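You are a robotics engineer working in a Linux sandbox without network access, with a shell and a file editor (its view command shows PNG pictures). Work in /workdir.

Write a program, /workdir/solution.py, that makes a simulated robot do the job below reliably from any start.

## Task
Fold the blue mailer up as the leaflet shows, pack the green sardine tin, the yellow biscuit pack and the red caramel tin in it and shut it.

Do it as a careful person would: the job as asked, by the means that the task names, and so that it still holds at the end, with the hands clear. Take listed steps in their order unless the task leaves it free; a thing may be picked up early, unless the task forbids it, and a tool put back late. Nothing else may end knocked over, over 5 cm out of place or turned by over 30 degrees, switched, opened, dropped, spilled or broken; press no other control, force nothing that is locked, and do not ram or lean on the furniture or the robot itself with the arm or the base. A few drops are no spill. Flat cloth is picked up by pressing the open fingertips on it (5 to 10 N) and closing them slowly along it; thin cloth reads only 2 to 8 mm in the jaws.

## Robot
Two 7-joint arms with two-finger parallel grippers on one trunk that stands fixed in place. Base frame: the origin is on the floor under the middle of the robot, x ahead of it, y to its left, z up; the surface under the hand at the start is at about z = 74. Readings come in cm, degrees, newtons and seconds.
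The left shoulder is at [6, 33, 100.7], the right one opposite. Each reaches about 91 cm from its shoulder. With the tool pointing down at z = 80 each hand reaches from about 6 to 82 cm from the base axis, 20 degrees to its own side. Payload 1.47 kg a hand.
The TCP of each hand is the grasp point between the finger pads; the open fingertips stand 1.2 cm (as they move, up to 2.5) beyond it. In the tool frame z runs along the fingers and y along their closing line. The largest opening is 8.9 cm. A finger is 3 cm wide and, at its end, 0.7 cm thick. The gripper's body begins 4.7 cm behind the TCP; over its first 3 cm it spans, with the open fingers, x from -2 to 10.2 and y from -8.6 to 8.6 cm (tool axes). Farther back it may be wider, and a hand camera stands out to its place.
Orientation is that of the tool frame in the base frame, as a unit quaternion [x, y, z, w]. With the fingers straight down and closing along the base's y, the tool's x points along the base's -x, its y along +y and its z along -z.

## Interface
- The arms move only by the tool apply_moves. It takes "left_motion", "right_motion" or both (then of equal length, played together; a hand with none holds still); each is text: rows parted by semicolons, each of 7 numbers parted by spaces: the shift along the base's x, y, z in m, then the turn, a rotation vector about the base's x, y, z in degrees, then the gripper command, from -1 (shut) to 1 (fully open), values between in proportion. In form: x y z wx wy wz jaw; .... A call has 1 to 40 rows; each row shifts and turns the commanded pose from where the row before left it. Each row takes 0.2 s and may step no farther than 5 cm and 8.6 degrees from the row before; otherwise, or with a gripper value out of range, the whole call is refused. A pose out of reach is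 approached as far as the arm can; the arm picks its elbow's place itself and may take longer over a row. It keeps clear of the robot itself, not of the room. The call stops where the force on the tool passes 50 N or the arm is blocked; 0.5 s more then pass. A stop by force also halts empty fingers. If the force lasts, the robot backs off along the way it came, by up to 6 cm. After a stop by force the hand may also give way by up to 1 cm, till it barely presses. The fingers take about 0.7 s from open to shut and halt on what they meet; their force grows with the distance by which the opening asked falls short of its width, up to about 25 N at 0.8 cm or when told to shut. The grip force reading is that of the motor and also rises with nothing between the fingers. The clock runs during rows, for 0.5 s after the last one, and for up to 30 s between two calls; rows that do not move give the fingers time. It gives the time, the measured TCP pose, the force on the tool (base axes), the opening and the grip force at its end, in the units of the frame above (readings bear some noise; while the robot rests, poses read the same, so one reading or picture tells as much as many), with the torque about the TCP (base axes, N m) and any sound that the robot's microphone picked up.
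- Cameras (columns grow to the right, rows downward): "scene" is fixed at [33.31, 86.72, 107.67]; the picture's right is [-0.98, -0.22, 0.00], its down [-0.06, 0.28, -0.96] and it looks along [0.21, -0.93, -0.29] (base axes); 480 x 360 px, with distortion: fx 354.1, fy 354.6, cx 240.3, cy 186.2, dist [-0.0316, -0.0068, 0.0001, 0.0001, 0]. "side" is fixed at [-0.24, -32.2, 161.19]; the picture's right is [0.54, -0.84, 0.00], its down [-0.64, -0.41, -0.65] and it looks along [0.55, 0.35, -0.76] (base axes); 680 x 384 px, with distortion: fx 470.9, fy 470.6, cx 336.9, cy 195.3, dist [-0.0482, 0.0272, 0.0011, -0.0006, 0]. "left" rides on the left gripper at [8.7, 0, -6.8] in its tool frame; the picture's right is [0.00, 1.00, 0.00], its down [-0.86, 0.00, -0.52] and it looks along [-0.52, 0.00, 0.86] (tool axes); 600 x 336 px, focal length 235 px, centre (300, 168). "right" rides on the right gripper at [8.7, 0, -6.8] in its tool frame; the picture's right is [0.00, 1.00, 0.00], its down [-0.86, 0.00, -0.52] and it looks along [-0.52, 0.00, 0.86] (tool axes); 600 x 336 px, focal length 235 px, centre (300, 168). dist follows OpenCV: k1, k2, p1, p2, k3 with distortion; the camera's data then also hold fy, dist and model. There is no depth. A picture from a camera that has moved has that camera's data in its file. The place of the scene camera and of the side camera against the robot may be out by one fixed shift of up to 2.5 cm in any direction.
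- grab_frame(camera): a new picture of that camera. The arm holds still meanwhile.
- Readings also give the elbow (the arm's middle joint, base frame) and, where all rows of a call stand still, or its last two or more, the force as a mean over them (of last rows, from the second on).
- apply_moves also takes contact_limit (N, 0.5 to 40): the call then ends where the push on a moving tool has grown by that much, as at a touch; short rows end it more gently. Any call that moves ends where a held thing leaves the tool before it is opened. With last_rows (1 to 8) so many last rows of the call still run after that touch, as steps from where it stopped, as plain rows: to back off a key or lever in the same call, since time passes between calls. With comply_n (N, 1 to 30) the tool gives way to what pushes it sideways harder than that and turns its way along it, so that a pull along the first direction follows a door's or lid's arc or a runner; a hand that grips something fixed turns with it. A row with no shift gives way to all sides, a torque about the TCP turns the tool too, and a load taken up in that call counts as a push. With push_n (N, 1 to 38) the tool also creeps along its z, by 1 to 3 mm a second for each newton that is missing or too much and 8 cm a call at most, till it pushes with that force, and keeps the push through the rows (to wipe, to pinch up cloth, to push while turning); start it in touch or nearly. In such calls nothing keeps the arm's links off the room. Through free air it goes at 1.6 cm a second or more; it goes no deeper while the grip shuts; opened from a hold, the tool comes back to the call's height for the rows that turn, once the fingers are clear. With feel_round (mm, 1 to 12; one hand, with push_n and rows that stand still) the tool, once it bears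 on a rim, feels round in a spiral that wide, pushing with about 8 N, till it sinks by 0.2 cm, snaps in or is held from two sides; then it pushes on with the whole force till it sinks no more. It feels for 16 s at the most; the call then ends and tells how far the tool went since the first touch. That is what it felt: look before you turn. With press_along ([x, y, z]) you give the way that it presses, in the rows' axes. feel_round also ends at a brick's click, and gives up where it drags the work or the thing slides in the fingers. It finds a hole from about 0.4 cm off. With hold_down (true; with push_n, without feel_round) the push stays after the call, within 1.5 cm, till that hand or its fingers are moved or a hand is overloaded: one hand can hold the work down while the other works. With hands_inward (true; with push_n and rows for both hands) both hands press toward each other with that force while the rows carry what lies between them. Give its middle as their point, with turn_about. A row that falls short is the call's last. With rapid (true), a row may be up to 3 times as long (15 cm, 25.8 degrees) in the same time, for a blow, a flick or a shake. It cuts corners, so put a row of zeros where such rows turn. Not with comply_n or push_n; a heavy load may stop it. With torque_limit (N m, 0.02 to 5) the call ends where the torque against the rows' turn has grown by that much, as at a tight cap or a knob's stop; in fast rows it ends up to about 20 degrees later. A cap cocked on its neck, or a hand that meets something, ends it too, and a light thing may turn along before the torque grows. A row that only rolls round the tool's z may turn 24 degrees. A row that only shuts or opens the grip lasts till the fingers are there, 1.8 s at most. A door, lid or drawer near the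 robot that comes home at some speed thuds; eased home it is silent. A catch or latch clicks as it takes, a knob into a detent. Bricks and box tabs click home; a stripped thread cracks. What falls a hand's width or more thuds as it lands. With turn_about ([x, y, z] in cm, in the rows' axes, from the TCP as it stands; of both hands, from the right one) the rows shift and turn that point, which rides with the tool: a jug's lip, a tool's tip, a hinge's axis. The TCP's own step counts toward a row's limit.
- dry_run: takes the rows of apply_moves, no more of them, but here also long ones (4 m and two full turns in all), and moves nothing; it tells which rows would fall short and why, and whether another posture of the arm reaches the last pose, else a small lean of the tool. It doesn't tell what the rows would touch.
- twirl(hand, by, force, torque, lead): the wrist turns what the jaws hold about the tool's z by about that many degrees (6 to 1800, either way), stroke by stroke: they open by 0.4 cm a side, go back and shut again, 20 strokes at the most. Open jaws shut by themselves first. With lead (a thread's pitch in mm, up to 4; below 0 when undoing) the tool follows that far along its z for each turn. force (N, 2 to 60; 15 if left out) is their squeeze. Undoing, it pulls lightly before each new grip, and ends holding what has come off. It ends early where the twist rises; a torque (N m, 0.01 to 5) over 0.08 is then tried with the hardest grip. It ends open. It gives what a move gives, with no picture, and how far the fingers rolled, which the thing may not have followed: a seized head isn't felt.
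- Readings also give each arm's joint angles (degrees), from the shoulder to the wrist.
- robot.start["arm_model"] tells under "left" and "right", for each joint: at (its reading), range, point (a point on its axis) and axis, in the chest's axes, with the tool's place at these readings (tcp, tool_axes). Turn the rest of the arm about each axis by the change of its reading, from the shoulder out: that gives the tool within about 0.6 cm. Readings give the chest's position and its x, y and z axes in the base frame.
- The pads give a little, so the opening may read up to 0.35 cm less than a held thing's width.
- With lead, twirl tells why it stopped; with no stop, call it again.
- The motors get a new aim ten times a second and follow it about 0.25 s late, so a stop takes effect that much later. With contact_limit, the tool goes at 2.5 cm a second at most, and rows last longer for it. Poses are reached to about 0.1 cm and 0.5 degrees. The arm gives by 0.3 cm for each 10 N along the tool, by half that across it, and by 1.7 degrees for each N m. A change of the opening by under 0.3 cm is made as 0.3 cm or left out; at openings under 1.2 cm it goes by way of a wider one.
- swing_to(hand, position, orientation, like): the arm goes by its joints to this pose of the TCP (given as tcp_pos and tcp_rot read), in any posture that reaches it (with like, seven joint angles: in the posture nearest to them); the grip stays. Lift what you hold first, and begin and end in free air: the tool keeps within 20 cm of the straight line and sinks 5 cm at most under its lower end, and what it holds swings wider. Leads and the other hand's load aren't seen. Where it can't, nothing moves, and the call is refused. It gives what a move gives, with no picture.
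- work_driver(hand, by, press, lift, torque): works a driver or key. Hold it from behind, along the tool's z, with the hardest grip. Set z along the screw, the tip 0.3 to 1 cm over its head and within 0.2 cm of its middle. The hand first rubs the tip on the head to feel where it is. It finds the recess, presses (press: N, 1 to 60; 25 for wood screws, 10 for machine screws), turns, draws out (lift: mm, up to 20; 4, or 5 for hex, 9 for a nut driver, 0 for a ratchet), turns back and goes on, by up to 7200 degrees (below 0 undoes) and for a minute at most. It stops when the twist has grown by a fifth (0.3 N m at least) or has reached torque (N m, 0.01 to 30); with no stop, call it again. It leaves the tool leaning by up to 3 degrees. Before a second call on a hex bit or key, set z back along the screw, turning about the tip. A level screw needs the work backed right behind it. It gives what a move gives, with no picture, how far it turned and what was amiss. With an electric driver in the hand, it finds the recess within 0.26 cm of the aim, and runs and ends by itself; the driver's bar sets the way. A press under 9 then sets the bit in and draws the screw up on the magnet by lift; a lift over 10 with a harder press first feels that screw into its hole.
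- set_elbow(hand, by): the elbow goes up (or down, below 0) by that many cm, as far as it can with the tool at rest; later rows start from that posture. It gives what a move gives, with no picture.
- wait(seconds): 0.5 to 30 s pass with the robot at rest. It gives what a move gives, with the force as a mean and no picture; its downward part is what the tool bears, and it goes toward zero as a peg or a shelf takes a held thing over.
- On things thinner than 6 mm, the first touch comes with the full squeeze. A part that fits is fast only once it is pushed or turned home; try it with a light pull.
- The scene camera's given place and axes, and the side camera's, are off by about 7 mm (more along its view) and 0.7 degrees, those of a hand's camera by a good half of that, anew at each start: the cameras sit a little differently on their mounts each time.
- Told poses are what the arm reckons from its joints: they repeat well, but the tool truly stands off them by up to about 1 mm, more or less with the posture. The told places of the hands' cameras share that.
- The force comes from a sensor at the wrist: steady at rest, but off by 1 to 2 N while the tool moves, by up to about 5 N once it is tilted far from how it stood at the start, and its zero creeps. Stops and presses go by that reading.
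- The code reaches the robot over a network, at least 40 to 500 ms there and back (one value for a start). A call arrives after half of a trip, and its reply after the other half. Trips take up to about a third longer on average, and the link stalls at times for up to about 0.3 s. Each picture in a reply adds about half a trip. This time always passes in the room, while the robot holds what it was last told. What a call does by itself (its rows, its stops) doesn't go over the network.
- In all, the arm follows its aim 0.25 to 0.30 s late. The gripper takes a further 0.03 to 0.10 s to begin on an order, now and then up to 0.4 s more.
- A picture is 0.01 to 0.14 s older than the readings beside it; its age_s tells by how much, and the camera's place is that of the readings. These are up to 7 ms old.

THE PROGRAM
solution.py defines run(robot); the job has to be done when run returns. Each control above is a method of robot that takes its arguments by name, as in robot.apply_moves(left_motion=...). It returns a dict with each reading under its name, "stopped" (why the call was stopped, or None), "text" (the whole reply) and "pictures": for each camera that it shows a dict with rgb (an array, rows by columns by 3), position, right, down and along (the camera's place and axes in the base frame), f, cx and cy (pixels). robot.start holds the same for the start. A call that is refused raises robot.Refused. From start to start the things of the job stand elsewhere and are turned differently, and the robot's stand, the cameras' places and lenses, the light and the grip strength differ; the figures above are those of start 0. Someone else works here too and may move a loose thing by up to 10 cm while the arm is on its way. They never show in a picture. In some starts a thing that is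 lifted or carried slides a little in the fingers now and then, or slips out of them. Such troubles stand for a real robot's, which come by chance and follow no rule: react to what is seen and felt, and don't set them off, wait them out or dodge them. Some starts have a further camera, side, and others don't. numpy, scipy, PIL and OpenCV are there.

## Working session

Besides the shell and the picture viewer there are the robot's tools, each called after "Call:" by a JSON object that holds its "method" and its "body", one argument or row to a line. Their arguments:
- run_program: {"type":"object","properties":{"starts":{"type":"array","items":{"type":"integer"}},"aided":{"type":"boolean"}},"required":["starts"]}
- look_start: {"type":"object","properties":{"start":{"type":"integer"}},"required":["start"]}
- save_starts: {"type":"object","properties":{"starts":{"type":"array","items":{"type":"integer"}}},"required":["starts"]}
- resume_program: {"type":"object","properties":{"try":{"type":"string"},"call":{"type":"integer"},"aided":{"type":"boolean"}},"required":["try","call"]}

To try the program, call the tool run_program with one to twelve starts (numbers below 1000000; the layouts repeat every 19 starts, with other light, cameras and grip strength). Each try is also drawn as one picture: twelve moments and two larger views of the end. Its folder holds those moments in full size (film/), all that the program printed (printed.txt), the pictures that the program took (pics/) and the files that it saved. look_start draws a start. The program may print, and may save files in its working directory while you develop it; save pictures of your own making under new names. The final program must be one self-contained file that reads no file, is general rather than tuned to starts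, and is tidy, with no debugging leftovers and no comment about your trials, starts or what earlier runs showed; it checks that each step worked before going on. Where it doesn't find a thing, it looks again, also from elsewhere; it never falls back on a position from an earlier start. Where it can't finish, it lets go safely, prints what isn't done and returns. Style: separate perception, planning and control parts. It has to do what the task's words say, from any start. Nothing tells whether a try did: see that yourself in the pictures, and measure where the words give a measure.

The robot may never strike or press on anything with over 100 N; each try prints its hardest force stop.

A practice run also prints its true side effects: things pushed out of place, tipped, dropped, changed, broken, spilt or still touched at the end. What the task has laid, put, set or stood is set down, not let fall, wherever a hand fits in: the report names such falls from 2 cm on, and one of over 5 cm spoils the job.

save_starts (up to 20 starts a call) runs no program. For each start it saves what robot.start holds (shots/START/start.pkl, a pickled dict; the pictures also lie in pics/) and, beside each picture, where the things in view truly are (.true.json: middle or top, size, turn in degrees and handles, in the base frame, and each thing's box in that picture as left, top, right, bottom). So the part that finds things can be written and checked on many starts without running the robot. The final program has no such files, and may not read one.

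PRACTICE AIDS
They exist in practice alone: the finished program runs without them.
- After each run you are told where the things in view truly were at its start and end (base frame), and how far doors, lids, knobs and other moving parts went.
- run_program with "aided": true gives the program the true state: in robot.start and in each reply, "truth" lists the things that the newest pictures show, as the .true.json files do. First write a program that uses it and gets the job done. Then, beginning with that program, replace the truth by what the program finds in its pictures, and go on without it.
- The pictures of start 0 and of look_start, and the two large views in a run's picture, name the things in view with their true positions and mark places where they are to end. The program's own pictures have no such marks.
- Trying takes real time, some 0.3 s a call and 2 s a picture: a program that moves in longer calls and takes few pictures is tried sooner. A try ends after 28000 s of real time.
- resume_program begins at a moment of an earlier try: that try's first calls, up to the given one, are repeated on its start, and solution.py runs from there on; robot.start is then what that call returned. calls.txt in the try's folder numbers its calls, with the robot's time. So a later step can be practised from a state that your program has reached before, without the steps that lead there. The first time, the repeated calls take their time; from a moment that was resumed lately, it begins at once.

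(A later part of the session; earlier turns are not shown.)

```bash
cd /workdir; cat src/3_planning.py
```

```text
# ======================================================================================================================
# Planning: the arms' reach, and where the mailer should stand
# ======================================================================================================================

def between(start, end, part):
    """The pose part of the way along the straight move from one pose to another."""
    turn = rot(part * rot_vector(end.rotation @ start.rotation.T))
    return Pose(start.position + part * (end.position - start.position), turn @ start.rotation, end.width)


def steps_between(start, end, length, turn):
    """In how many steps of at most this length and turn the move is made."""
    return int(np.ceil(max(1, np.linalg.norm(end.position - start.position) / length - 1e-6,
                           np.linalg.norm(rot_vector(end.rotation @ start.rotation.T)) / turn - 1e-6)))


def filled_in(poses, length=8, turn=25):
    path = poses[:1]
    for start, end in zip(poses, poses[1:]):
        count = steps_between(start, end, length, turn)
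        path += [between(start, end, k / count) for k in range(1, count)] + [end]
    return path


class ArmModel:
    """The kinematics of one arm, from the joint axes that the robot tells. Joint angles are in radians."""

    def __init__(self, start, side):
        model, chest = start['arm_model'][side], vec(*start['chest position'])
        self.zero, self.limits = np.radians(model['at']), np.radians(model['range'])
        self.points, self.tcp = vec(*model['point']) + chest, vec(*model['tcp']) + chest
        self.axes = np.array([unit(axis) for axis in model['axis']])
        self.tool = Rotation.from_matrix(vec(*model['tool_axes']).T).as_matrix()
        self.crosses = np.array([np.cross(np.eye(3), axis) for axis in self.axes])
        self.shoulder = self.points[0]

    def forward(self, joints):
        """The TCP's position and rotation, and each joint's point and axis."""
        by = (joints - self.zero)[:, None, None]
        turns = np.eye(3) + np.sin(by) * self.crosses + (1 - np.cos(by)) * self.crosses @ self.crosses
        R, shift, points, axes = np.eye(3), np.zeros(3), np.empty((7, 3)), np.empty((7, 3))
        for i in range(7):
            points[i], axes[i] = R @ self.points[i] + shift, R @ self.axes[i]
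            R = R @ turns[i]
            shift = points[i] - R @ self.points[i]
        return R @ self.tcp + shift, R @ self.tool, points, axes

    def solve(self, joints, pose, swivel):
        """Joint angles near the given ones that reach the pose with the elbow so swivelled, and the miss that is left."""
        for _ in range(12):
            position, rotation, points, axes = self.forward(joints)
            miss = np.r_[pose.position - position, 20 * np.radians(rot_vector(pose.rotation @ rotation.T))]
            if np.linalg.norm(miss) < 0.1:
                break
            J = np.c_[np.c_[np.cross(axes, position - points), 20 * axes], 2 * np.eye(7)[2]]
            joints = joints + np.linalg.solve(J @ J.T + 2 * np.eye(7), J @ np.r_[miss, 2 * (swivel - joints[2])])
        return joints, np.linalg.norm(miss)

    def margin(self, joints, poses):
        """The least room, in degrees, that the joints keep to their ends, a stretched arm and a whirling wrist."""
        least, swivel = 180.0, joints[2]
        for pose in filled_in(poses):
            before = joints
            joints, miss = self.solve(joints, pose, swivel)
            room = np.degrees(np.minimum(joints - self.limits[:, 0], self.limits[:, 1] - joints)).min()
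            stretch, whirl = np.degrees(joints[3]) - 30, 60 - np.degrees(abs(joints - before)[4])
            least = min(least, room, stretch / 1.5, whirl, 180 if miss < 0.3 else -miss)
            if least < -15:
                break
        return least

    def first_joints(self, pose, swivel):
        """The joint angles for a pose, found by way of the plain posture with the fingers down."""
        bearing = azimuth_of(pose.position - 25 * pose.rotation[:, 2] - self.shoulder)
        joints = np.radians([bearing * self.axes[0, 2] - 0.7 * swivel, 10, swivel, 100, 0, 70, 0])
        position, rotation = self.forward(joints)[:2]
        axis = np.cross(rotation[:, 2], pose.rotation[:, 2]) + 1e-9
        tilt = unit(axis) * np.degrees(np.arctan2(np.linalg.norm(axis), rotation[:, 2] @ pose.rotation[:, 2]))
        for part in (0.33, 0.67, 1):
            on_the_way = Pose(position + part * (pose.position - position), rot(part * tilt) @ rotation, 0)
            joints = self.solve(joints, on_the_way, np.radians(swivel))[0]
        _, rotation, _, axes = self.forward(joints)
        joints[6] = np.radians(wrap(np.degrees(joints[6]) + rot_vector(pose.rotation @ rotation.T) @ axes[6]))
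        return self.solve(joints, pose, np.radians(swivel))[0]

    def posture(self, poses):
        """The joint angles to begin a path in, the elbow as upright as the path allows, and their margin."""
        best = None
        for swivel in (0, 25, -25, 45, 65):
            joints = self.first_joints(poses[0], swivel * self.axes[0, 2])
            margin = self.margin(joints, poses) - abs(swivel) / 12
            if best is None or margin > best[1]:
                best = joints, margin
            if margin > 18:
                break
        return best


def parking(side, mailer):
    """The base pose in which an idle hand waits, well to its side of the mailer and looking at it."""
    y = np.clip(mailer['y'] - SIDES[side] * 42, -45, 62)
    return fingers_at((38, y, mailer['z'] + 26), downward(-90 * SIDES[side]), OPEN)


def table_lookouts(side, height):
    """Base poses from which a hand overlooks its half of the table."""
    return [fingers_at((x, SIDES[side] * y, height + 27), downward(SIDES[side] * camera), OPEN)
            for x, y, camera in ((37, -26, 165), (48, -36, 100), (48, -18, 0), (35, -8, 200), (45, -45, 150))]


def survey_poses(model, mailer):
    """Base poses that show the flat blank from three sides and heights, which reveals how the camera is mounted."""
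    way = (place_of(mailer) + 5 * heading(mailer['yaw'] + 90) - model.shoulder) * (1, 1, 0)
    spot = (model.shoulder + unit(way) * np.clip(np.linalg.norm(way), 40, 57)) * (1, 1, 0) + mailer['z'] * UP
    poses = []
    for turn, height in ((-90, 25), (-150, 14), (90, 21)):
        camera = azimuth_of(way) + turn
        x, y, z = spot + (0.6 * height - 3.3) * heading(camera) + height * UP
        poses.append(fingers_at((max(x, 32), y, z), downward(camera), OPEN))
    return poses


def sketch(*parts):
    """A few poses that stand for a whole path."""
    return [pose for part in parts for pose in part[:-1:4] + part[-1:]]


def gated(*parts):
    return [at_gate(parts[0][0])] + sketch(*parts)


def from_above(pose):
    return [shifted(pose, 12 * UP), pose]


# A stage is a part of the job for which the mailer stays in one place: the x, y and yaw that suit the arms best, and
# the paths that the hands take there, and how far the mailer has to stay from the goods.
Stage = namedtuple('Stage', 'station paths aloof', defaults=[0])
HOLD, WALL_HOLD = gated(front_hold()), gated(wall_hold())
EARS, RAISE = gated(*ear_fold(-1, 142), *ear_fold(1, 142)), gated(pry_outline(PRY_SIDE), *side_raise())
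ROLL, WING = gated(*side_roll()), gated(*wing_fold(180))
SHOVEL = gated([lid_shovel(0, 22)], [lid_shovel(angle) for angle in range(0, 147, 7)], [lid_shovel(80, 24)])
FLAT_STAGE = Stage((43, 28, -79), [
    ('left', SHOVEL), ('right', sketch(pry_outline(PRY_FRONT), *front_fold(143))),
    ('left', from_above(floor_press('front'))), ('left', gated(pry_outline(PRY_BACK))), ('left', HOLD),
    ('right', gated([floor_press('back')])), ('right', gated([floor_press('side')]))])
RIGHT_STAGE = Stage((43, 31, -104), [('left', HOLD), ('right', RAISE), ('right', EARS)])
LEFT_STAGE = Stage((44, 30, -99), [('right', HOLD), ('left', RAISE), ('left', EARS)])
LOCK_STAGE = Stage((44, 30, -101), [('right', HOLD), ('right', ROLL), ('left', ROLL), ('right', WALL_HOLD),
                                    ('left', gated([ear_press(72, 6), ear_press(90)]))])
PACK_STAGE = Stage((47, 19, -95), [('right', gated([over_box(0, -2, 12), over_box(-5, 0, 1)])), ('right', HOLD)], 13)
LID_STAGE = Stage((47, 19, -95), [('right', gated(*tuck_fold(116))), ('left', WING), ('right', WING), ('left', HOLD),
                                  ('right', HOLD), ('left', gated(*lid_shut())), ('right', gated([lid_lookout()])),
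                                  ('right', gated([wall_press()]))])


def way_between(start, end):
    """The mailer's states, a short step apart, on the straight way to another place."""
    by = vec(end['x'] - start['x'], end['y'] - start['y'], wrap(end['yaw'] - start['yaw']))
    parts = np.linspace(0, 1, 2 + int(max(np.linalg.norm(by[:2]) / 1.5, abs(by[2]) / 4)))
    return [{**start, **{key: start[key] + part * change for key, change in zip(PLACE, by)}} for part in parts]


class Site:
    """The free part of the table: from its front edge to the strip where the leaflet stands, round the loose goods."""

    def __init__(self, models, mailer, goods, edge):
        self.models, rim = models, MAILER.rim(mailer)
        self.near = rim[MAILER.owners == 0, 0].min() if edge is None else edge
        self.far = max(rim[:, 0].max() + 0.3, 0 if edge is None else edge + 53)
        row = vec(*(place_of(state)[:2] for state in goods.values()))
        along = np.linalg.svd(row - row.mean(0))[2][0]
        self.board = Block(*row.mean(0), azimuth_of(along), 30, 15, 0, mailer['z'] + BOARD_HEIGHT)
        self.goods = goods

    def blocks(self, but=None):
        return [self.board] + [footprint(good, state) for good, state in self.goods.items() if good is not but]

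    def is_free(self, points, room):
        return points[:, 0].max() <= self.far and not any(
            ((block.distance(points) < room) & (points[:, 2] < block.top + 0.7)).any() for block in self.blocks())

    def way(self, mailer, station):
        """A free way for the mailer: turning as it goes, else after it; None if there is neither."""
        shifted_only = {**station, 'yaw': mailer['yaw']}
        ways = way_between(mailer, station), way_between(mailer, shifted_only) + way_between(shifted_only, station)[1:]
        return next((way for way in ways if all(self.is_free(MAILER.rim(state), 0) for state in way[2:])), None)

    def allows(self, stage, mailer, station):
        """Whether the mailer can be slid to this station, and the hands have room for the stage's work there."""
        rim = MAILER.rim(station)
        if rim[MAILER.owners == 0, 0].min() < self.near - 0.5 or not self.is_free(rim, 0 if station is mailer else 1):
            return False
        if any(np.linalg.norm((rim - place_of(state))[:, :2], axis=1).min() < stage.aloof for state in self.goods.values()):
            return False
        hands = [hand_corners(Frame(station, side).to_base(pose)) for side, path in stage.paths for pose in path]
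        return self.is_free(np.concatenate(hands), 1) and self.way(mailer, station) is not None

    def margin(self, stage, station, floor):
        """The least margin of the stage's paths; it gives up once that is under `floor`."""
        least = np.inf
        for side, path in stage.paths:
            least = min(least, self.models[side].posture([Frame(station, side).to_base(pose) for pose in path])[1])
            if least < floor:
                break
        return least

    def station(self, stage, mailer):
        """Where the mailer should stand for a stage: where it is, if that is near enough; None if nowhere will do."""
        offsets = sorted(product(range(-12, 13, 2), range(-12, 22, 3), range(-24, 25, 6)),
                         key=lambda by: np.linalg.norm(vec(*by) * (1, 0.8, 0.5)))
        stations = ({**mailer, **dict(zip(PLACE, vec(*by) + stage.station))} for by in offsets)
        best, best_margin = None, -3
        for station in islice((station for station in stations if self.allows(stage, mailer, station)), 60):
            margin = self.margin(stage, station, best_margin)
            if margin > best_margin:
                best, best_margin = station, margin
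            if margin >= 11:
                break
        near = best is None or len(way_between(mailer, best)) <= 3
        if near and self.allows(stage, mailer, mailer) and self.margin(stage, mailer, -3) > np.clip(best_margin - 4, -3, 8):
            return mailer
        return best


# ======================================================================================================================
# Planning: packing. The right hand does it.
# ======================================================================================================================

# The open hand fits only into the middle of the box, so the first two goods are set down there and pushed aside. In the
# end all have to lie within the room that the wings and the tuck flap leave as they come down inside the walls.
TRAY = Block(0, 0, 0, 19.8, 13, 0, None)
ROOM = Block(0, 0.35, 0, 17.4, 12.5, 0, None)
LANDINGS = {SARDINES: 2.0, BISCUITS: -1.8, CARAMELS: -0.3}
ASIDE = {SARDINES: 6.85, BISCUITS: -7.15}
GRIP_HEIGHT = 0.7
FINGER_AT_GOODS = 1.35


def grasp(good, state, camera, height, slack):
    """The base pose of the jaws across a good, their tips this high above its foot."""
    return fingers_at(place_of(state) + height * UP, downward(camera), good.width + slack)


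def way_in(width, x):
    """How a good is carried: low to the side of the box, up, and over the wall."""
    return [over_box(*point, width) for point in ((24, -5, 5), (22, -4, 10.5), (x, -2.5, 10.5))]


def grasp_camera(good, site, mailer):
    """The camera's azimuth for picking a good up: the hand clear of all else, the arm at ease."""
    state, rim = site.goods[good], MAILER.rim(mailer)
    onward = [Frame(mailer, 'right').to_base(pose) for pose in way_in(good.width, 0)]
    blocks = [block for block in site.blocks(but=good) if block.top > state['z'] + GRIP_HEIGHT]

    def merit(camera):
        pose = grasp(good, state, camera, GRIP_HEIGHT, 2)
        corners = hand_corners(pose)
        tips = corners[corners[:, 2] < state['z'] + GOOD_HEIGHT]
        beside = min([1.5] + [block.distance(tips).min() for block in blocks])
        apart = min(4, np.linalg.norm(corners[:, None] - rim, axis=2).min())
        ease = min(15, site.models['right'].posture([shifted(pose, 10 * UP), pose] + onward)[1])
        return 6 * beside + 3 * apart + ease - abs(wrap(camera - mailer['yaw'] - 270)) / 60

    if good.rounding == good.width / 2:
        return max(range(0, 360, 20), key=merit)
    return max(state['yaw'], state['yaw'] + 180, key=merit)


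def landing(good, packed):
    """The X and Y at which a good is set down, with room round it and the fingers. `packed` holds footprints."""
    body = Block(0, 0, 90, good.length, good.width, good.rounding, None).outline()
    points = np.r_[body, mirrored([(good.width / 2 + FINGER_AT_GOODS, y) for y in (-1.5, 0, 1.5)])]

    def merit(spot):
        room = min([0.6, -TRAY.distance(points + spot).max()] + [other.distance(points + spot).min() for other in packed])
        return room - 0.03 * np.linalg.norm(vec(*spot) - (LANDINGS[good], ROOM.y))

    return max(product(np.arange(-2.2, 2.25, 0.1), np.arange(-3, 3.1, 0.2)), key=merit)


def overhang(block):
    """By how much a packed good has to be shifted to be clear of the wings and the tuck flap."""
    outline, half = block.outline() - (ROOM.x, ROOM.y), vec(ROOM.length, ROOM.width) / 2
    return np.r_[np.maximum(-half - outline.min(0), 0) + np.minimum(half - outline.max(0), 0), 0]


def side_push(block, x):
    """Shut fingers go down beside a packed good and push it outward till its middle is at this X."""
    side, half = np.sign(x), block.width / 2 / cos(wrap(block.yaw - 90, 180))
    start, end = block.x - side * (half + FINGER_AT_GOODS + 0.3), x - side * (block.width / 2 + FINGER_AT_GOODS)
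    return [over_box(at, block.y, z) for at, z in ((start, 3.8), (start, 1.0), (end, 1.0))]


def top_spot(block):
    """Shut fingers over a packed good, as near its middle as the hand gets."""
    return over_box(np.clip(block.x, -5.4, 5.4), np.clip(block.y, -4.5, 4), block.top + 1.5)
```

```bash
cd /workdir; cat src/4_control.py
```

```text
# ======================================================================================================================
# Control
# ======================================================================================================================

class Trouble(Exception):
    """A step did not go as it should."""


class Refusal(Trouble):
    """The robot refused a call, and nothing moved."""


class Rig:
    """The robot, its latest readings, and what is known of the mailer."""

    def __init__(self, robot):
        self.robot, self.readings = robot, robot.start
        self.mailer = dict(FLAT, z=TABLE_HEIGHT)
        self.hands = {side: Hand(self, side) for side in SIDES}

    def call(self, control, **arguments):
        try:
            self.readings = getattr(self.robot, control)(**arguments)
        except self.robot.Refused as refusal:
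            raise Refusal(f'the robot refused {control}: {refusal}') from None
        return self.readings

    def wait(self, seconds):
        self.call('wait', seconds=seconds)

    def view(self, camera):
        picture = self.robot.grab_frame(camera=camera)['pictures'][camera]
        return View(picture, self.hands[camera].mount) if camera in self.hands else View(picture)


class Hand:
    """One arm with its gripper. Poses and forces are in its frame of the mailer unless they are called base."""

    def __init__(self, rig, side):
        self.rig, self.side = rig, side
        self.model = ArmModel(rig.robot.start, side)
        self.mount = np.zeros(6)
        self.base_aim = self.base_pose
        self.wall_grip = None

    def reading(self, name):
        return self.rig.readings[f'{self.side}_{name}']

    @property
    def frame(self):
        return Frame(self.rig.mailer, self.side)

    @property
    def base_pose(self):
        rotation = Rotation.from_quat(self.reading('tcp_rot')).as_matrix()
        return Pose(vec(*self.reading('tcp_pos')), rotation, self.reading('grip_width'))

    @property
    def pose(self):
        return self.frame.to_local(self.base_pose)

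    @property
    def aim(self):
        return self.frame.to_local(self.base_aim)

    @property
    def force(self):
        return vec(*self.reading('force')) @ self.frame.axes

    @property
    def joints(self):
        return np.radians(self.reading('joint angles'))

    def resync(self):
        self.base_aim = self.base_pose._replace(width=self.base_aim.width)

    def rows(self, base_poses, step, hold):
        """For each row of a move through these poses, the pose that it ends in."""
        rows, start = [], self.base_aim
        for end in base_poses:
            count = steps_between(start, end, step, 8)
            rows += [between(start, end, k / count) for k in range(1, count)] + [end]
            start = end
        return rows + [start] * hold

    def play(self, rows, options):
        """Sends rows to the robot. Gives why it stopped, if it did, and how many rows it played."""
        lines = []
        for start, end in zip([self.base_aim] + rows, rows):
            turn = rot_vector(end.rotation @ start.rotation.T)
            jaw = np.clip(2 * end.width / OPEN - 1, -1, 1)
            lines.append(' '.join(f'{value:.6f}' for value in (*(end.position - start.position) / 100, *turn, jaw)))
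        reply = self.rig.call('apply_moves', **{f'{self.side}_motion': ';'.join(lines)}, **options)
        stop_row = re.search(r'in row (\d+)', reply['stopped'] or '')
        played = int(stop_row[1]) if stop_row else len(rows)
        self.base_aim = rows[played - 1]
        shortfall = max(map(float, re.findall(r'short by (\d+\.?\d*)', reply['text'])), default=0)
        if reply['stopped'] or shortfall:
            self.resync()
        if shortfall > 1:
            raise Trouble(f'the {self.side} arm cannot reach')
        return reply['stopped'], played

    def follow(self, base_poses, step=3.0, hold=0, **options):
        """Moves through base poses in straight lines. Tells whether a contact limit ended the move."""
        rows = self.rows(base_poses, step, hold)
        while rows:
            stopped, played = self.play(rows[:40], options)
            if not stopped:
                rows = rows[played:]
            elif 'as much as was asked' in stopped:
                return True
            elif 'left the tool' not in stopped:
                raise Trouble(f'the {self.side} arm was stopped: {stopped}')
            else:
                rows = self.rows(rows[played:] or rows[-1:], 1.1 * step, 0)
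        return False

    def move(self, *poses, **options):
        return self.follow([self.frame.to_base(pose) for pose in poses], **options)

    def shift(self, by, width=None, **options):
        return self.move(shifted(self.aim, by, width), **options)

    def grip(self, width):
        self.shift(np.zeros(3), width, hold=2)

    def holds(self, good):
        return -0.33 < self.pose.width - good.width < 0.5

    def is_at(self, pose, within):
        return np.linalg.norm((tips_of(self.pose) - tips_of(pose))[:2]) < within

    def rise(self, height=13, **options):
        self.shift(max(0, height - tips_of(self.aim)[2]) * UP, **options)

    def swing(self, *base_poses):
        """Goes by the joints to the first pose, in a posture that suits the others too. The grip stays."""
        first, joints = base_poses[0], self.model.posture(list(base_poses))[0]
        reply = self.rig.call('swing_to', hand=self.side, position=first.position.tolist(), like=np.degrees(joints).tolist(),
                              orientation=Rotation.from_matrix(first.rotation).as_quat().tolist())
        self.base_aim = first._replace(width=self.base_aim.width)
        if reply['stopped']:
            self.resync()
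            raise Trouble(f'the {self.side} arm was stopped: {reply["stopped"]}')

    def views_from(self, base_poses):
        """Pictures from one pose after the other, leaving out those that the arm doesn't get to."""
        for pose in base_poses:
            with suppress(Refusal):
                if self.model.posture([pose])[1] > 3:
                    self.swing(pose)
                    yield self.rig.view(self.side)

    def begin(self, path, then=()):
        """Swings to the first pose of a path and moves through the rest, in a posture that suits what follows."""
        self.swing(*map(self.frame.to_base, path + sketch(list(then))))
        self.move(shifted(path[0], 0, path[1].width), *path[1:], step=4)

    def enter(self, path, then=()):
        """Takes up a path by way of the gate."""
        self.begin([at_gate(path[0])] + path, then)

    def leave(self):
        """Goes up clear of the walls and back to the gate."""
        self.rise()
        self.move(at_gate(self.aim), step=4)

    def park(self):
        self.swing(parking(self.side, self.rig.mailer))

    def take_wall(self, path):
        """Goes down over a wall and shuts the jaws on it. Tells whether they have it."""
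        over, low, *shut = path
        self.move(over)
        if self.move(shifted(low, 3.5 * UP), low, contact_limit=10):
            return False
        self.move(*shut, step=1.5, hold=2)
        self.wall_grip = shut[-1]
        return self.pose.width > 0.1

    def let_go(self):
        self.wall_grip = None
        self.grip(4)
        self.leave()

    def touch(self, depth, force=3.0):
        """Goes down slowly till it meets something. Tells whether it did."""
        return self.shift(-depth * UP, step=0.3, contact_limit=force)

    def push_along(self, base_poses, force, **options):
        """Moves through level base poses while it pushes down with this force."""
        self.follow(base_poses, push_n=force, press_along=[0, 0, -1], **options)
        sag = vec(*self.reading('force')) * (0.06, 0.06, 0.03)
        self.base_aim = self.base_aim._replace(position=self.base_pose.position - sag)

    def bear(self, force, slide=np.zeros(3)):
        """Pushes down with this force, and keeps the push till the hand is moved again."""
        self.push_along([self.frame.to_base(shifted(self.aim, slide))], force, step=0.2, hold=3, hold_down=True)

    def pin(self, force, braced=np.zeros(3)):
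        """Presses what lies under the fingers on the table. The arm's own give is taken out, but for a bracing force."""
        if not self.touch(2.5, 4):
            raise Trouble(f'there is nothing under the {self.side} fingers')
        self.bear(force, 0.02 * force * unit((self.model.shoulder - self.base_aim.position) @ self.frame.axes * (1, 1, 0)))
        self.bear(force, 0.065 * (self.force - braced) * (1, 1, 0))

    def slide(self, way, lift=0.15, force=0):
        """Takes the mailer along a way of states, held in the jaws or, with a force, under the fingertips."""
        held, raised = self.aim, shifted(self.aim, lift * UP)
        poses = [Frame(state, self.side).to_base(raised) for state in way]
        if force:
            self.push_along(poses[:1] * 3 + poses, force, step=0.8)
        else:
            self.follow(poses + [Frame(way[-1], self.side).to_base(held)], step=1.6)
        self.rig.mailer = way[-1]

    def pry(self, pry):
        """Bends a flat panel up by its free edge, keeping the push on that edge steady. Ends beside the edge."""
        hover, normal = pry_pose(pry, 0, -0.7, 0.8), heading(pry.normal)
        self.move(hover, step=1.5)
        zero, depth, met = self.force, pry.push / 11, False
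        table = 0.8 + (self.pose.position - hover.position)[2] if self.touch(1.3) else 0.05
        for angle in pry.angles:
            self.move(pry_pose(pry, angle, depth, table + 0.03 * pry.push * min(1, angle / 6)), step=0.3)
            outward = pry_turn(pry, angle) @ normal
            push = (self.force - zero) @ outward
            if met and push < 0.25 * pry.push:
                break
            met = met or push > 0.4 * pry.push
            if met and angle:
                depth += np.clip((pry.push - push) / 11, -0.3, 0.3)
        self.shift((depth + 0.8) * outward + 0.7 * normal)

    def press_home(self):
        """Pushes down in small steps, giving way sideways, till the tabs click. Tells whether they did."""
        for depth in (0.6,) + 11 * (0.3,):
            self.shift(0.05 * self.force * (1, 1, 0) - depth * UP, step=0.3, hold=1)
            if 'click' in self.rig.readings['text']:
                return True
            if self.force[2] > 39 or tips_of(self.pose)[2] < 0.4:
                break
        return False
```

```bash
cd /workdir; sed -n 1,300p src/5_job.py
```

```text
# ======================================================================================================================
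# The job
# ======================================================================================================================

def attempts(aim, count=3):
    """Counts the tries at something; the caller breaks off once it has worked."""
    yield from range(count)
    raise Trouble(f'could not {aim}')


class Job:
    def __init__(self, robot):
        self.rig = Rig(robot)
        self.left, self.right = self.rig.hands['left'], self.rig.hands['right']
        self.site = None
        self.packed = {}
        self.carried = None

    def other(self, hand):
        return self.left if hand is self.right else self.right

    # ---- Looking ----

    def accept(self, views, expected):
        """Takes over what the views show of the mailer, if they show it well. `expected` names creases in doubt."""
        fit = track_mailer(views, {**self.rig.mailer, **expected}, list(expected))
        if fit.share > 0.5 and fit.support > 22:
            self.rig.mailer = fit.state
            return True
        return False

    def look(self, hand, expected=None):
        """Finds from beside the mailer how it stands and is folded."""
        views = []
        for view in hand.views_from([hand.frame.to_base(pose) for pose in lookouts()]):
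            views.append(view)
            if self.accept(views, expected or {}):
                return
        raise Trouble('the mailer cannot be made out')

    def glance(self, hand, expected):
        """Looks from where the hand is, and from beside the mailer only if that doesn't do."""
        if not self.accept([self.rig.view(hand.side)], expected):
            hand.rise()
            self.look(hand, expected)

    def shows_rather(self, hand, change):
        """Whether the hand's picture shows the mailer with these creases changed rather than as it was."""
        views, before = [self.rig.view(hand.side)], self.rig.mailer
        return agreement(MAILER, {**before, **change}, views) > agreement(MAILER, before, views)

    def angle(self, crease):
        return self.rig.mailer[crease]

    def height(self, panel):
        """How high a panel reaches above the table."""
        return MAILER.rim(self.rig.mailer)[MAILER.owners == MAILER.names.index(panel), 2].max() - self.rig.mailer['z']

    def table_views(self, hand):
        return hand.views_from(table_lookouts(hand.side, self.rig.mailer['z']))

    def levels(self):
        """The heights of the board and the table, on which a loose good may stand."""
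        return self.rig.mailer['z'] + BOARD_HEIGHT, self.rig.mailer['z']

    def search_mailer(self, views):
        """Finds the mailer roughly: in these views, else from over the table."""
        further = ([view] for hand in (self.left, self.right) for view in self.table_views(hand))
        for some in chain([views], further):
            state = find_mailer(some, self.rig.mailer)
            if state:
                self.rig.mailer = state
                return
        raise Trouble('the mailer cannot be found')

    def search_goods(self, goods):
        """Looks over the table till it has found these goods. Gives their states."""
        found = {}
        for view in self.table_views(self.right):
            for good in set(goods) - set(found):
                state = find_good(good, view, self.levels())
                if state and view.shows(view.project(good.shape.rim(state))).all():
                    found[good] = state
            if len(found) == len(goods):
                return found
        raise Trouble(' and '.join(f'the {good.name}' for good in goods if good not in found) + ' cannot be found')

    def calibrate(self, hand):
        """Finds the flat blank exactly, and with it how the hand's camera is mounted. Gives the views that it took."""
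        rig = self.rig
        for _ in attempts('make out the blank'):
            views = list(hand.views_from(survey_poses(hand.model, rig.mailer)))
            hand.park()
            views.append(rig.view(hand.side))
            fit = refine(MAILER, climb(MAILER, rig.mailer, views)[1], views, dict(x=2, y=2, yaw=5), calibrate=True)
            if fit.share > 0.7:
                rig.mailer, hand.mount = fit.state, fit.mount
                return views
            self.search_mailer(views[-1:] + [rig.view('scene')])

    def survey(self):
        rig = self.rig
        self.search_mailer([View(picture) for picture in rig.robot.start['pictures'].values()])
        self.right.park()
        views = self.calibrate(self.left) + self.calibrate(self.right)
        models = {side: hand.model for side, hand in rig.hands.items()}
        self.site = Site(models, rig.mailer, self.search_goods(GOODS), find_table_edge(views, rig.mailer))

    # ---- Holding and moving the mailer ----

    def way_to(self, stage):
        """The way to the stage's station; empty if the mailer stands there."""
        station = self.site.station(stage, self.rig.mailer)
        if station is None:
            raise Trouble('there is no place where the arms reach the mailer')
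        return [] if station is self.rig.mailer else self.site.way(self.rig.mailer, station)

    def make_way(self, hand, way):
        """Parks a hand clear of the whole way that the mailer is about to go."""
        hand.swing(parking(hand.side, min(way, key=lambda state: SIDES[hand.side] * state['y'])))

    def bring_blank(self):
        """Slides the flat blank under the left fingertips to where it is folded."""
        for _ in attempts('slide the blank into place', 5):
            self.look(self.left)
            way = self.way_to(FLAT_STAGE)
            if not way:
                break
            self.make_way(self.right, way)
            spot = floor_press('drag')
            self.left.begin(from_above(spot), [self.left.frame.to_local(Frame(way[-1], 'left').to_base(spot))])
            self.left.touch(2.5, 4)
            self.left.slide(way, lift=0, force=14)
            self.left.rise()

    def hold(self, hand, stage, path=None):
        """Takes the mailer by a wall, the front one unless a path is given, and holds it down at the stage's station."""
        other = self.other(hand)
        if other.wall_grip:
            other.let_go()
        for _ in attempts('take hold of the mailer', 4):
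            way, grip = self.way_to(stage), path or front_hold(self.angle('front'))
            if hand.wall_grip and not way:
                break
            if not hand.wall_grip:
                hand.enter(grip[:1], grip)
            if hand.wall_grip or hand.take_wall(grip):
                if way:
                    self.make_way(other, way)
                    hand.slide(way)
                hand.bear(10)
                self.look(other)
                if hand.is_at(hand.wall_grip, 1.5):
                    break
            hand.let_go()
            self.look(hand, {'front': min(90, self.angle('front'))})

    # ---- Folding ----

    def pry_up(self, hand, pry, expected, panel, height, then=()):
        """Pries a panel till it rests this high above the table."""
        for _ in attempts(f'lift the {panel} off the table', 5):
            if self.height(panel) > height:
                break
            if tips_of(hand.aim)[2] > 12:
                hand.enter(pry_outline(pry)[:1], pry_outline(pry) + list(then))
            hand.pry(pry)
            self.glance(hand, expected)

    def fold_front_wall(self):
        left, right = self.left, self.right
        spot = floor_press('front')
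        for _ in attempts('pin the blank down'):
            self.bring_blank()
            left.begin(from_above(spot))
            left.pin(28, braced=6 * Y)
            self.look(right)
            if left.is_at(spot, 2):
                break
            left.rise()
        top = 143
        for _ in attempts('fold the front wall up'):
            entry, arc, out = front_fold(top)
            self.pry_up(right, PRY_FRONT, {'front': 12}, 'front', 1.1, entry + arc)
            if tips_of(right.aim)[2] > 12:
                right.enter([shifted(entry[0], 9 * UP)], entry + arc)
            right.move(*entry)
            right.move(*arc, step=1)
            self.rig.wait(15)
            right.move(*out)
            right.leave()
            self.look(right, {'front': 86})
            if self.angle('front') > 75:
                break
            top += 5 * (self.angle('front') > 45)
        left.leave()

    def fold_back_wall(self):
        left, right = self.left, self.right
        for _ in attempts('fold the back wall up'):
            right.enter(from_above(floor_press('back')))
            right.pin(20)
            self.look(left)
            if right.is_at(floor_press('back'), 3):
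                self.pry_up(left, PRY_BACK, {'back': 9}, 'left wing', 1.9)
                left.leave()
                left.enter([lid_shovel(0, 22)], [lid_shovel(angle) for angle in range(0, 147, 7)])
                left.move(lid_shovel(0), step=1.5)
                left.move(*map(lid_shovel, [*range(6, 85, 6), *range(78, 29, -6)]), step=2)
                right.rise()
                right.begin(from_above(floor_press('side')))
                right.pin(25)
                left.move(*map(lid_shovel, np.linspace(30, 146, 19)), step=2)
                self.rig.wait(15)
                left.move(*map(lid_shovel, np.linspace(146, 80, 11)), step=2)
                left.move(lid_shovel(80, 24))
                left.move(at_gate(left.aim))
                self.look(left, {'back': 73})
            right.leave()
            if self.angle('back') > 60:
                break
            self.look(right)

    def fold_ears(self, hand):
        ears = {-1: f'{hand.side} front ear', 1: f'{hand.side} back ear'}
        for attempt in attempts(f'fold the {hand.side} ears in'):
            for end in (end for end, ear in ears.items() if self.angle(ear) < 65):
                entry, arc, out = ear_fold(end, 142 + 6 * attempt)
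                if tips_of(hand.aim)[2] > 12:
                    hand.enter(entry, arc)
                else:
                    hand.move(*entry)
                hand.move(*arc, step=1.2)
                self.rig.wait(3)
                hand.move(*out, step=1.5)
            if tips_of(hand.aim)[2] < 12:
                hand.move(fingers_at((20, 0, 6), EAR_ATTITUDE), at_gate(hand.aim))
            self.look(hand, dict.fromkeys(ears.values(), 80))
            if min(map(self.angle, ears.values())) > 65:
                break

    def raise_side(self, hand):
        outer, inner = f'{hand.side} outer wall', f'{hand.side} inner wall'
        entry, lift, out = side_raise()
        for _ in attempts(f'raise the {hand.side} side', 4):
            if self.height(inner) > 6.5:
                break
            self.pry_up(hand, PRY_SIDE, {inner: 18}, inner, 1.5, entry + lift)
            if tips_of(hand.aim)[2] > 12:
                hand.enter(entry[:1], entry + lift)
            hand.move(*entry)
            hand.move(*lift, step=1)
            hand.move(*out)
            self.look(hand, {outer: 27, inner: 20})

    def prepare_side(self, hand, stage):
        """Folds one side's ears in and raises its wall part way, while the other hand holds the front wall."""
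        self.hold(self.other(hand), stage)
        self.fold_ears(hand)
        self.raise_side(hand)

    def prepare_right_side(self):
        self.prepare_side(self.right, RIGHT_STAGE)

    def prepare_left_side(self):
        self.prepare_side(self.left, LEFT_STAGE)

    def lock_side(self, hand):
        """Rolls a raised side over the ears and presses its tabs into the floor."""
        walls = [f'{hand.side} {part}' for part in ('outer wall', 'wall top', 'inner wall')]
        entry, roll = side_roll()
        for _ in attempts(f'roll the {hand.side} side over the ears'):
            hand.enter(entry, roll)
            hand.move(*roll[:9], step=1.3)
            hand.move(*roll[9:], step=0.6)
            if self.shows_rather(hand, dict(zip(walls, (90, 30, 135)))):
                break
            hand.let_go()
            self.look(hand, {wall: self.angle(wall) for wall in walls[::2]})
            self.raise_side(hand)
        for _ in attempts(f'lock the {hand.side} wall', 4):
            if not hand.move(round_wall(3.2, 1.6), round_wall(1.4, 1.6), step=0.5, contact_limit=12):
                hand.grip(0.8)
                if hand.press_home():
                    break
            hand.move(round_wall(3.6, hand.pose.width + 0.5), step=0.6)
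            hand.move(round_wall(4.4, 1.2), round_wall(4.8, 0.8), step=0.2, hold=2)
        self.rig.mailer.update(zip(walls, (90, 79, 101)), front=89, back=89)
        self.rig.mailer.update({f'{hand.side} {end} ear': 90 for end in ('front', 'back')})
        hand.move(round_wall(1.5, 4), hold=1)

    def lock_right_side(self):
        """The left hand holds the mailer by the back ear meanwhile, which sets the back wall upright."""
        left, right = self.left, self.right
        self.hold(right, LOCK_STAGE)
        back = self.angle('back')
        left.enter([ear_press(back, 7), ear_press(back, 1.2)])
        left.touch(2.5)
        left.move(*(ear_press(angle, -0.25) for angle in np.linspace(back, 90, 7)), step=0.4)
        left.bear(15)
```

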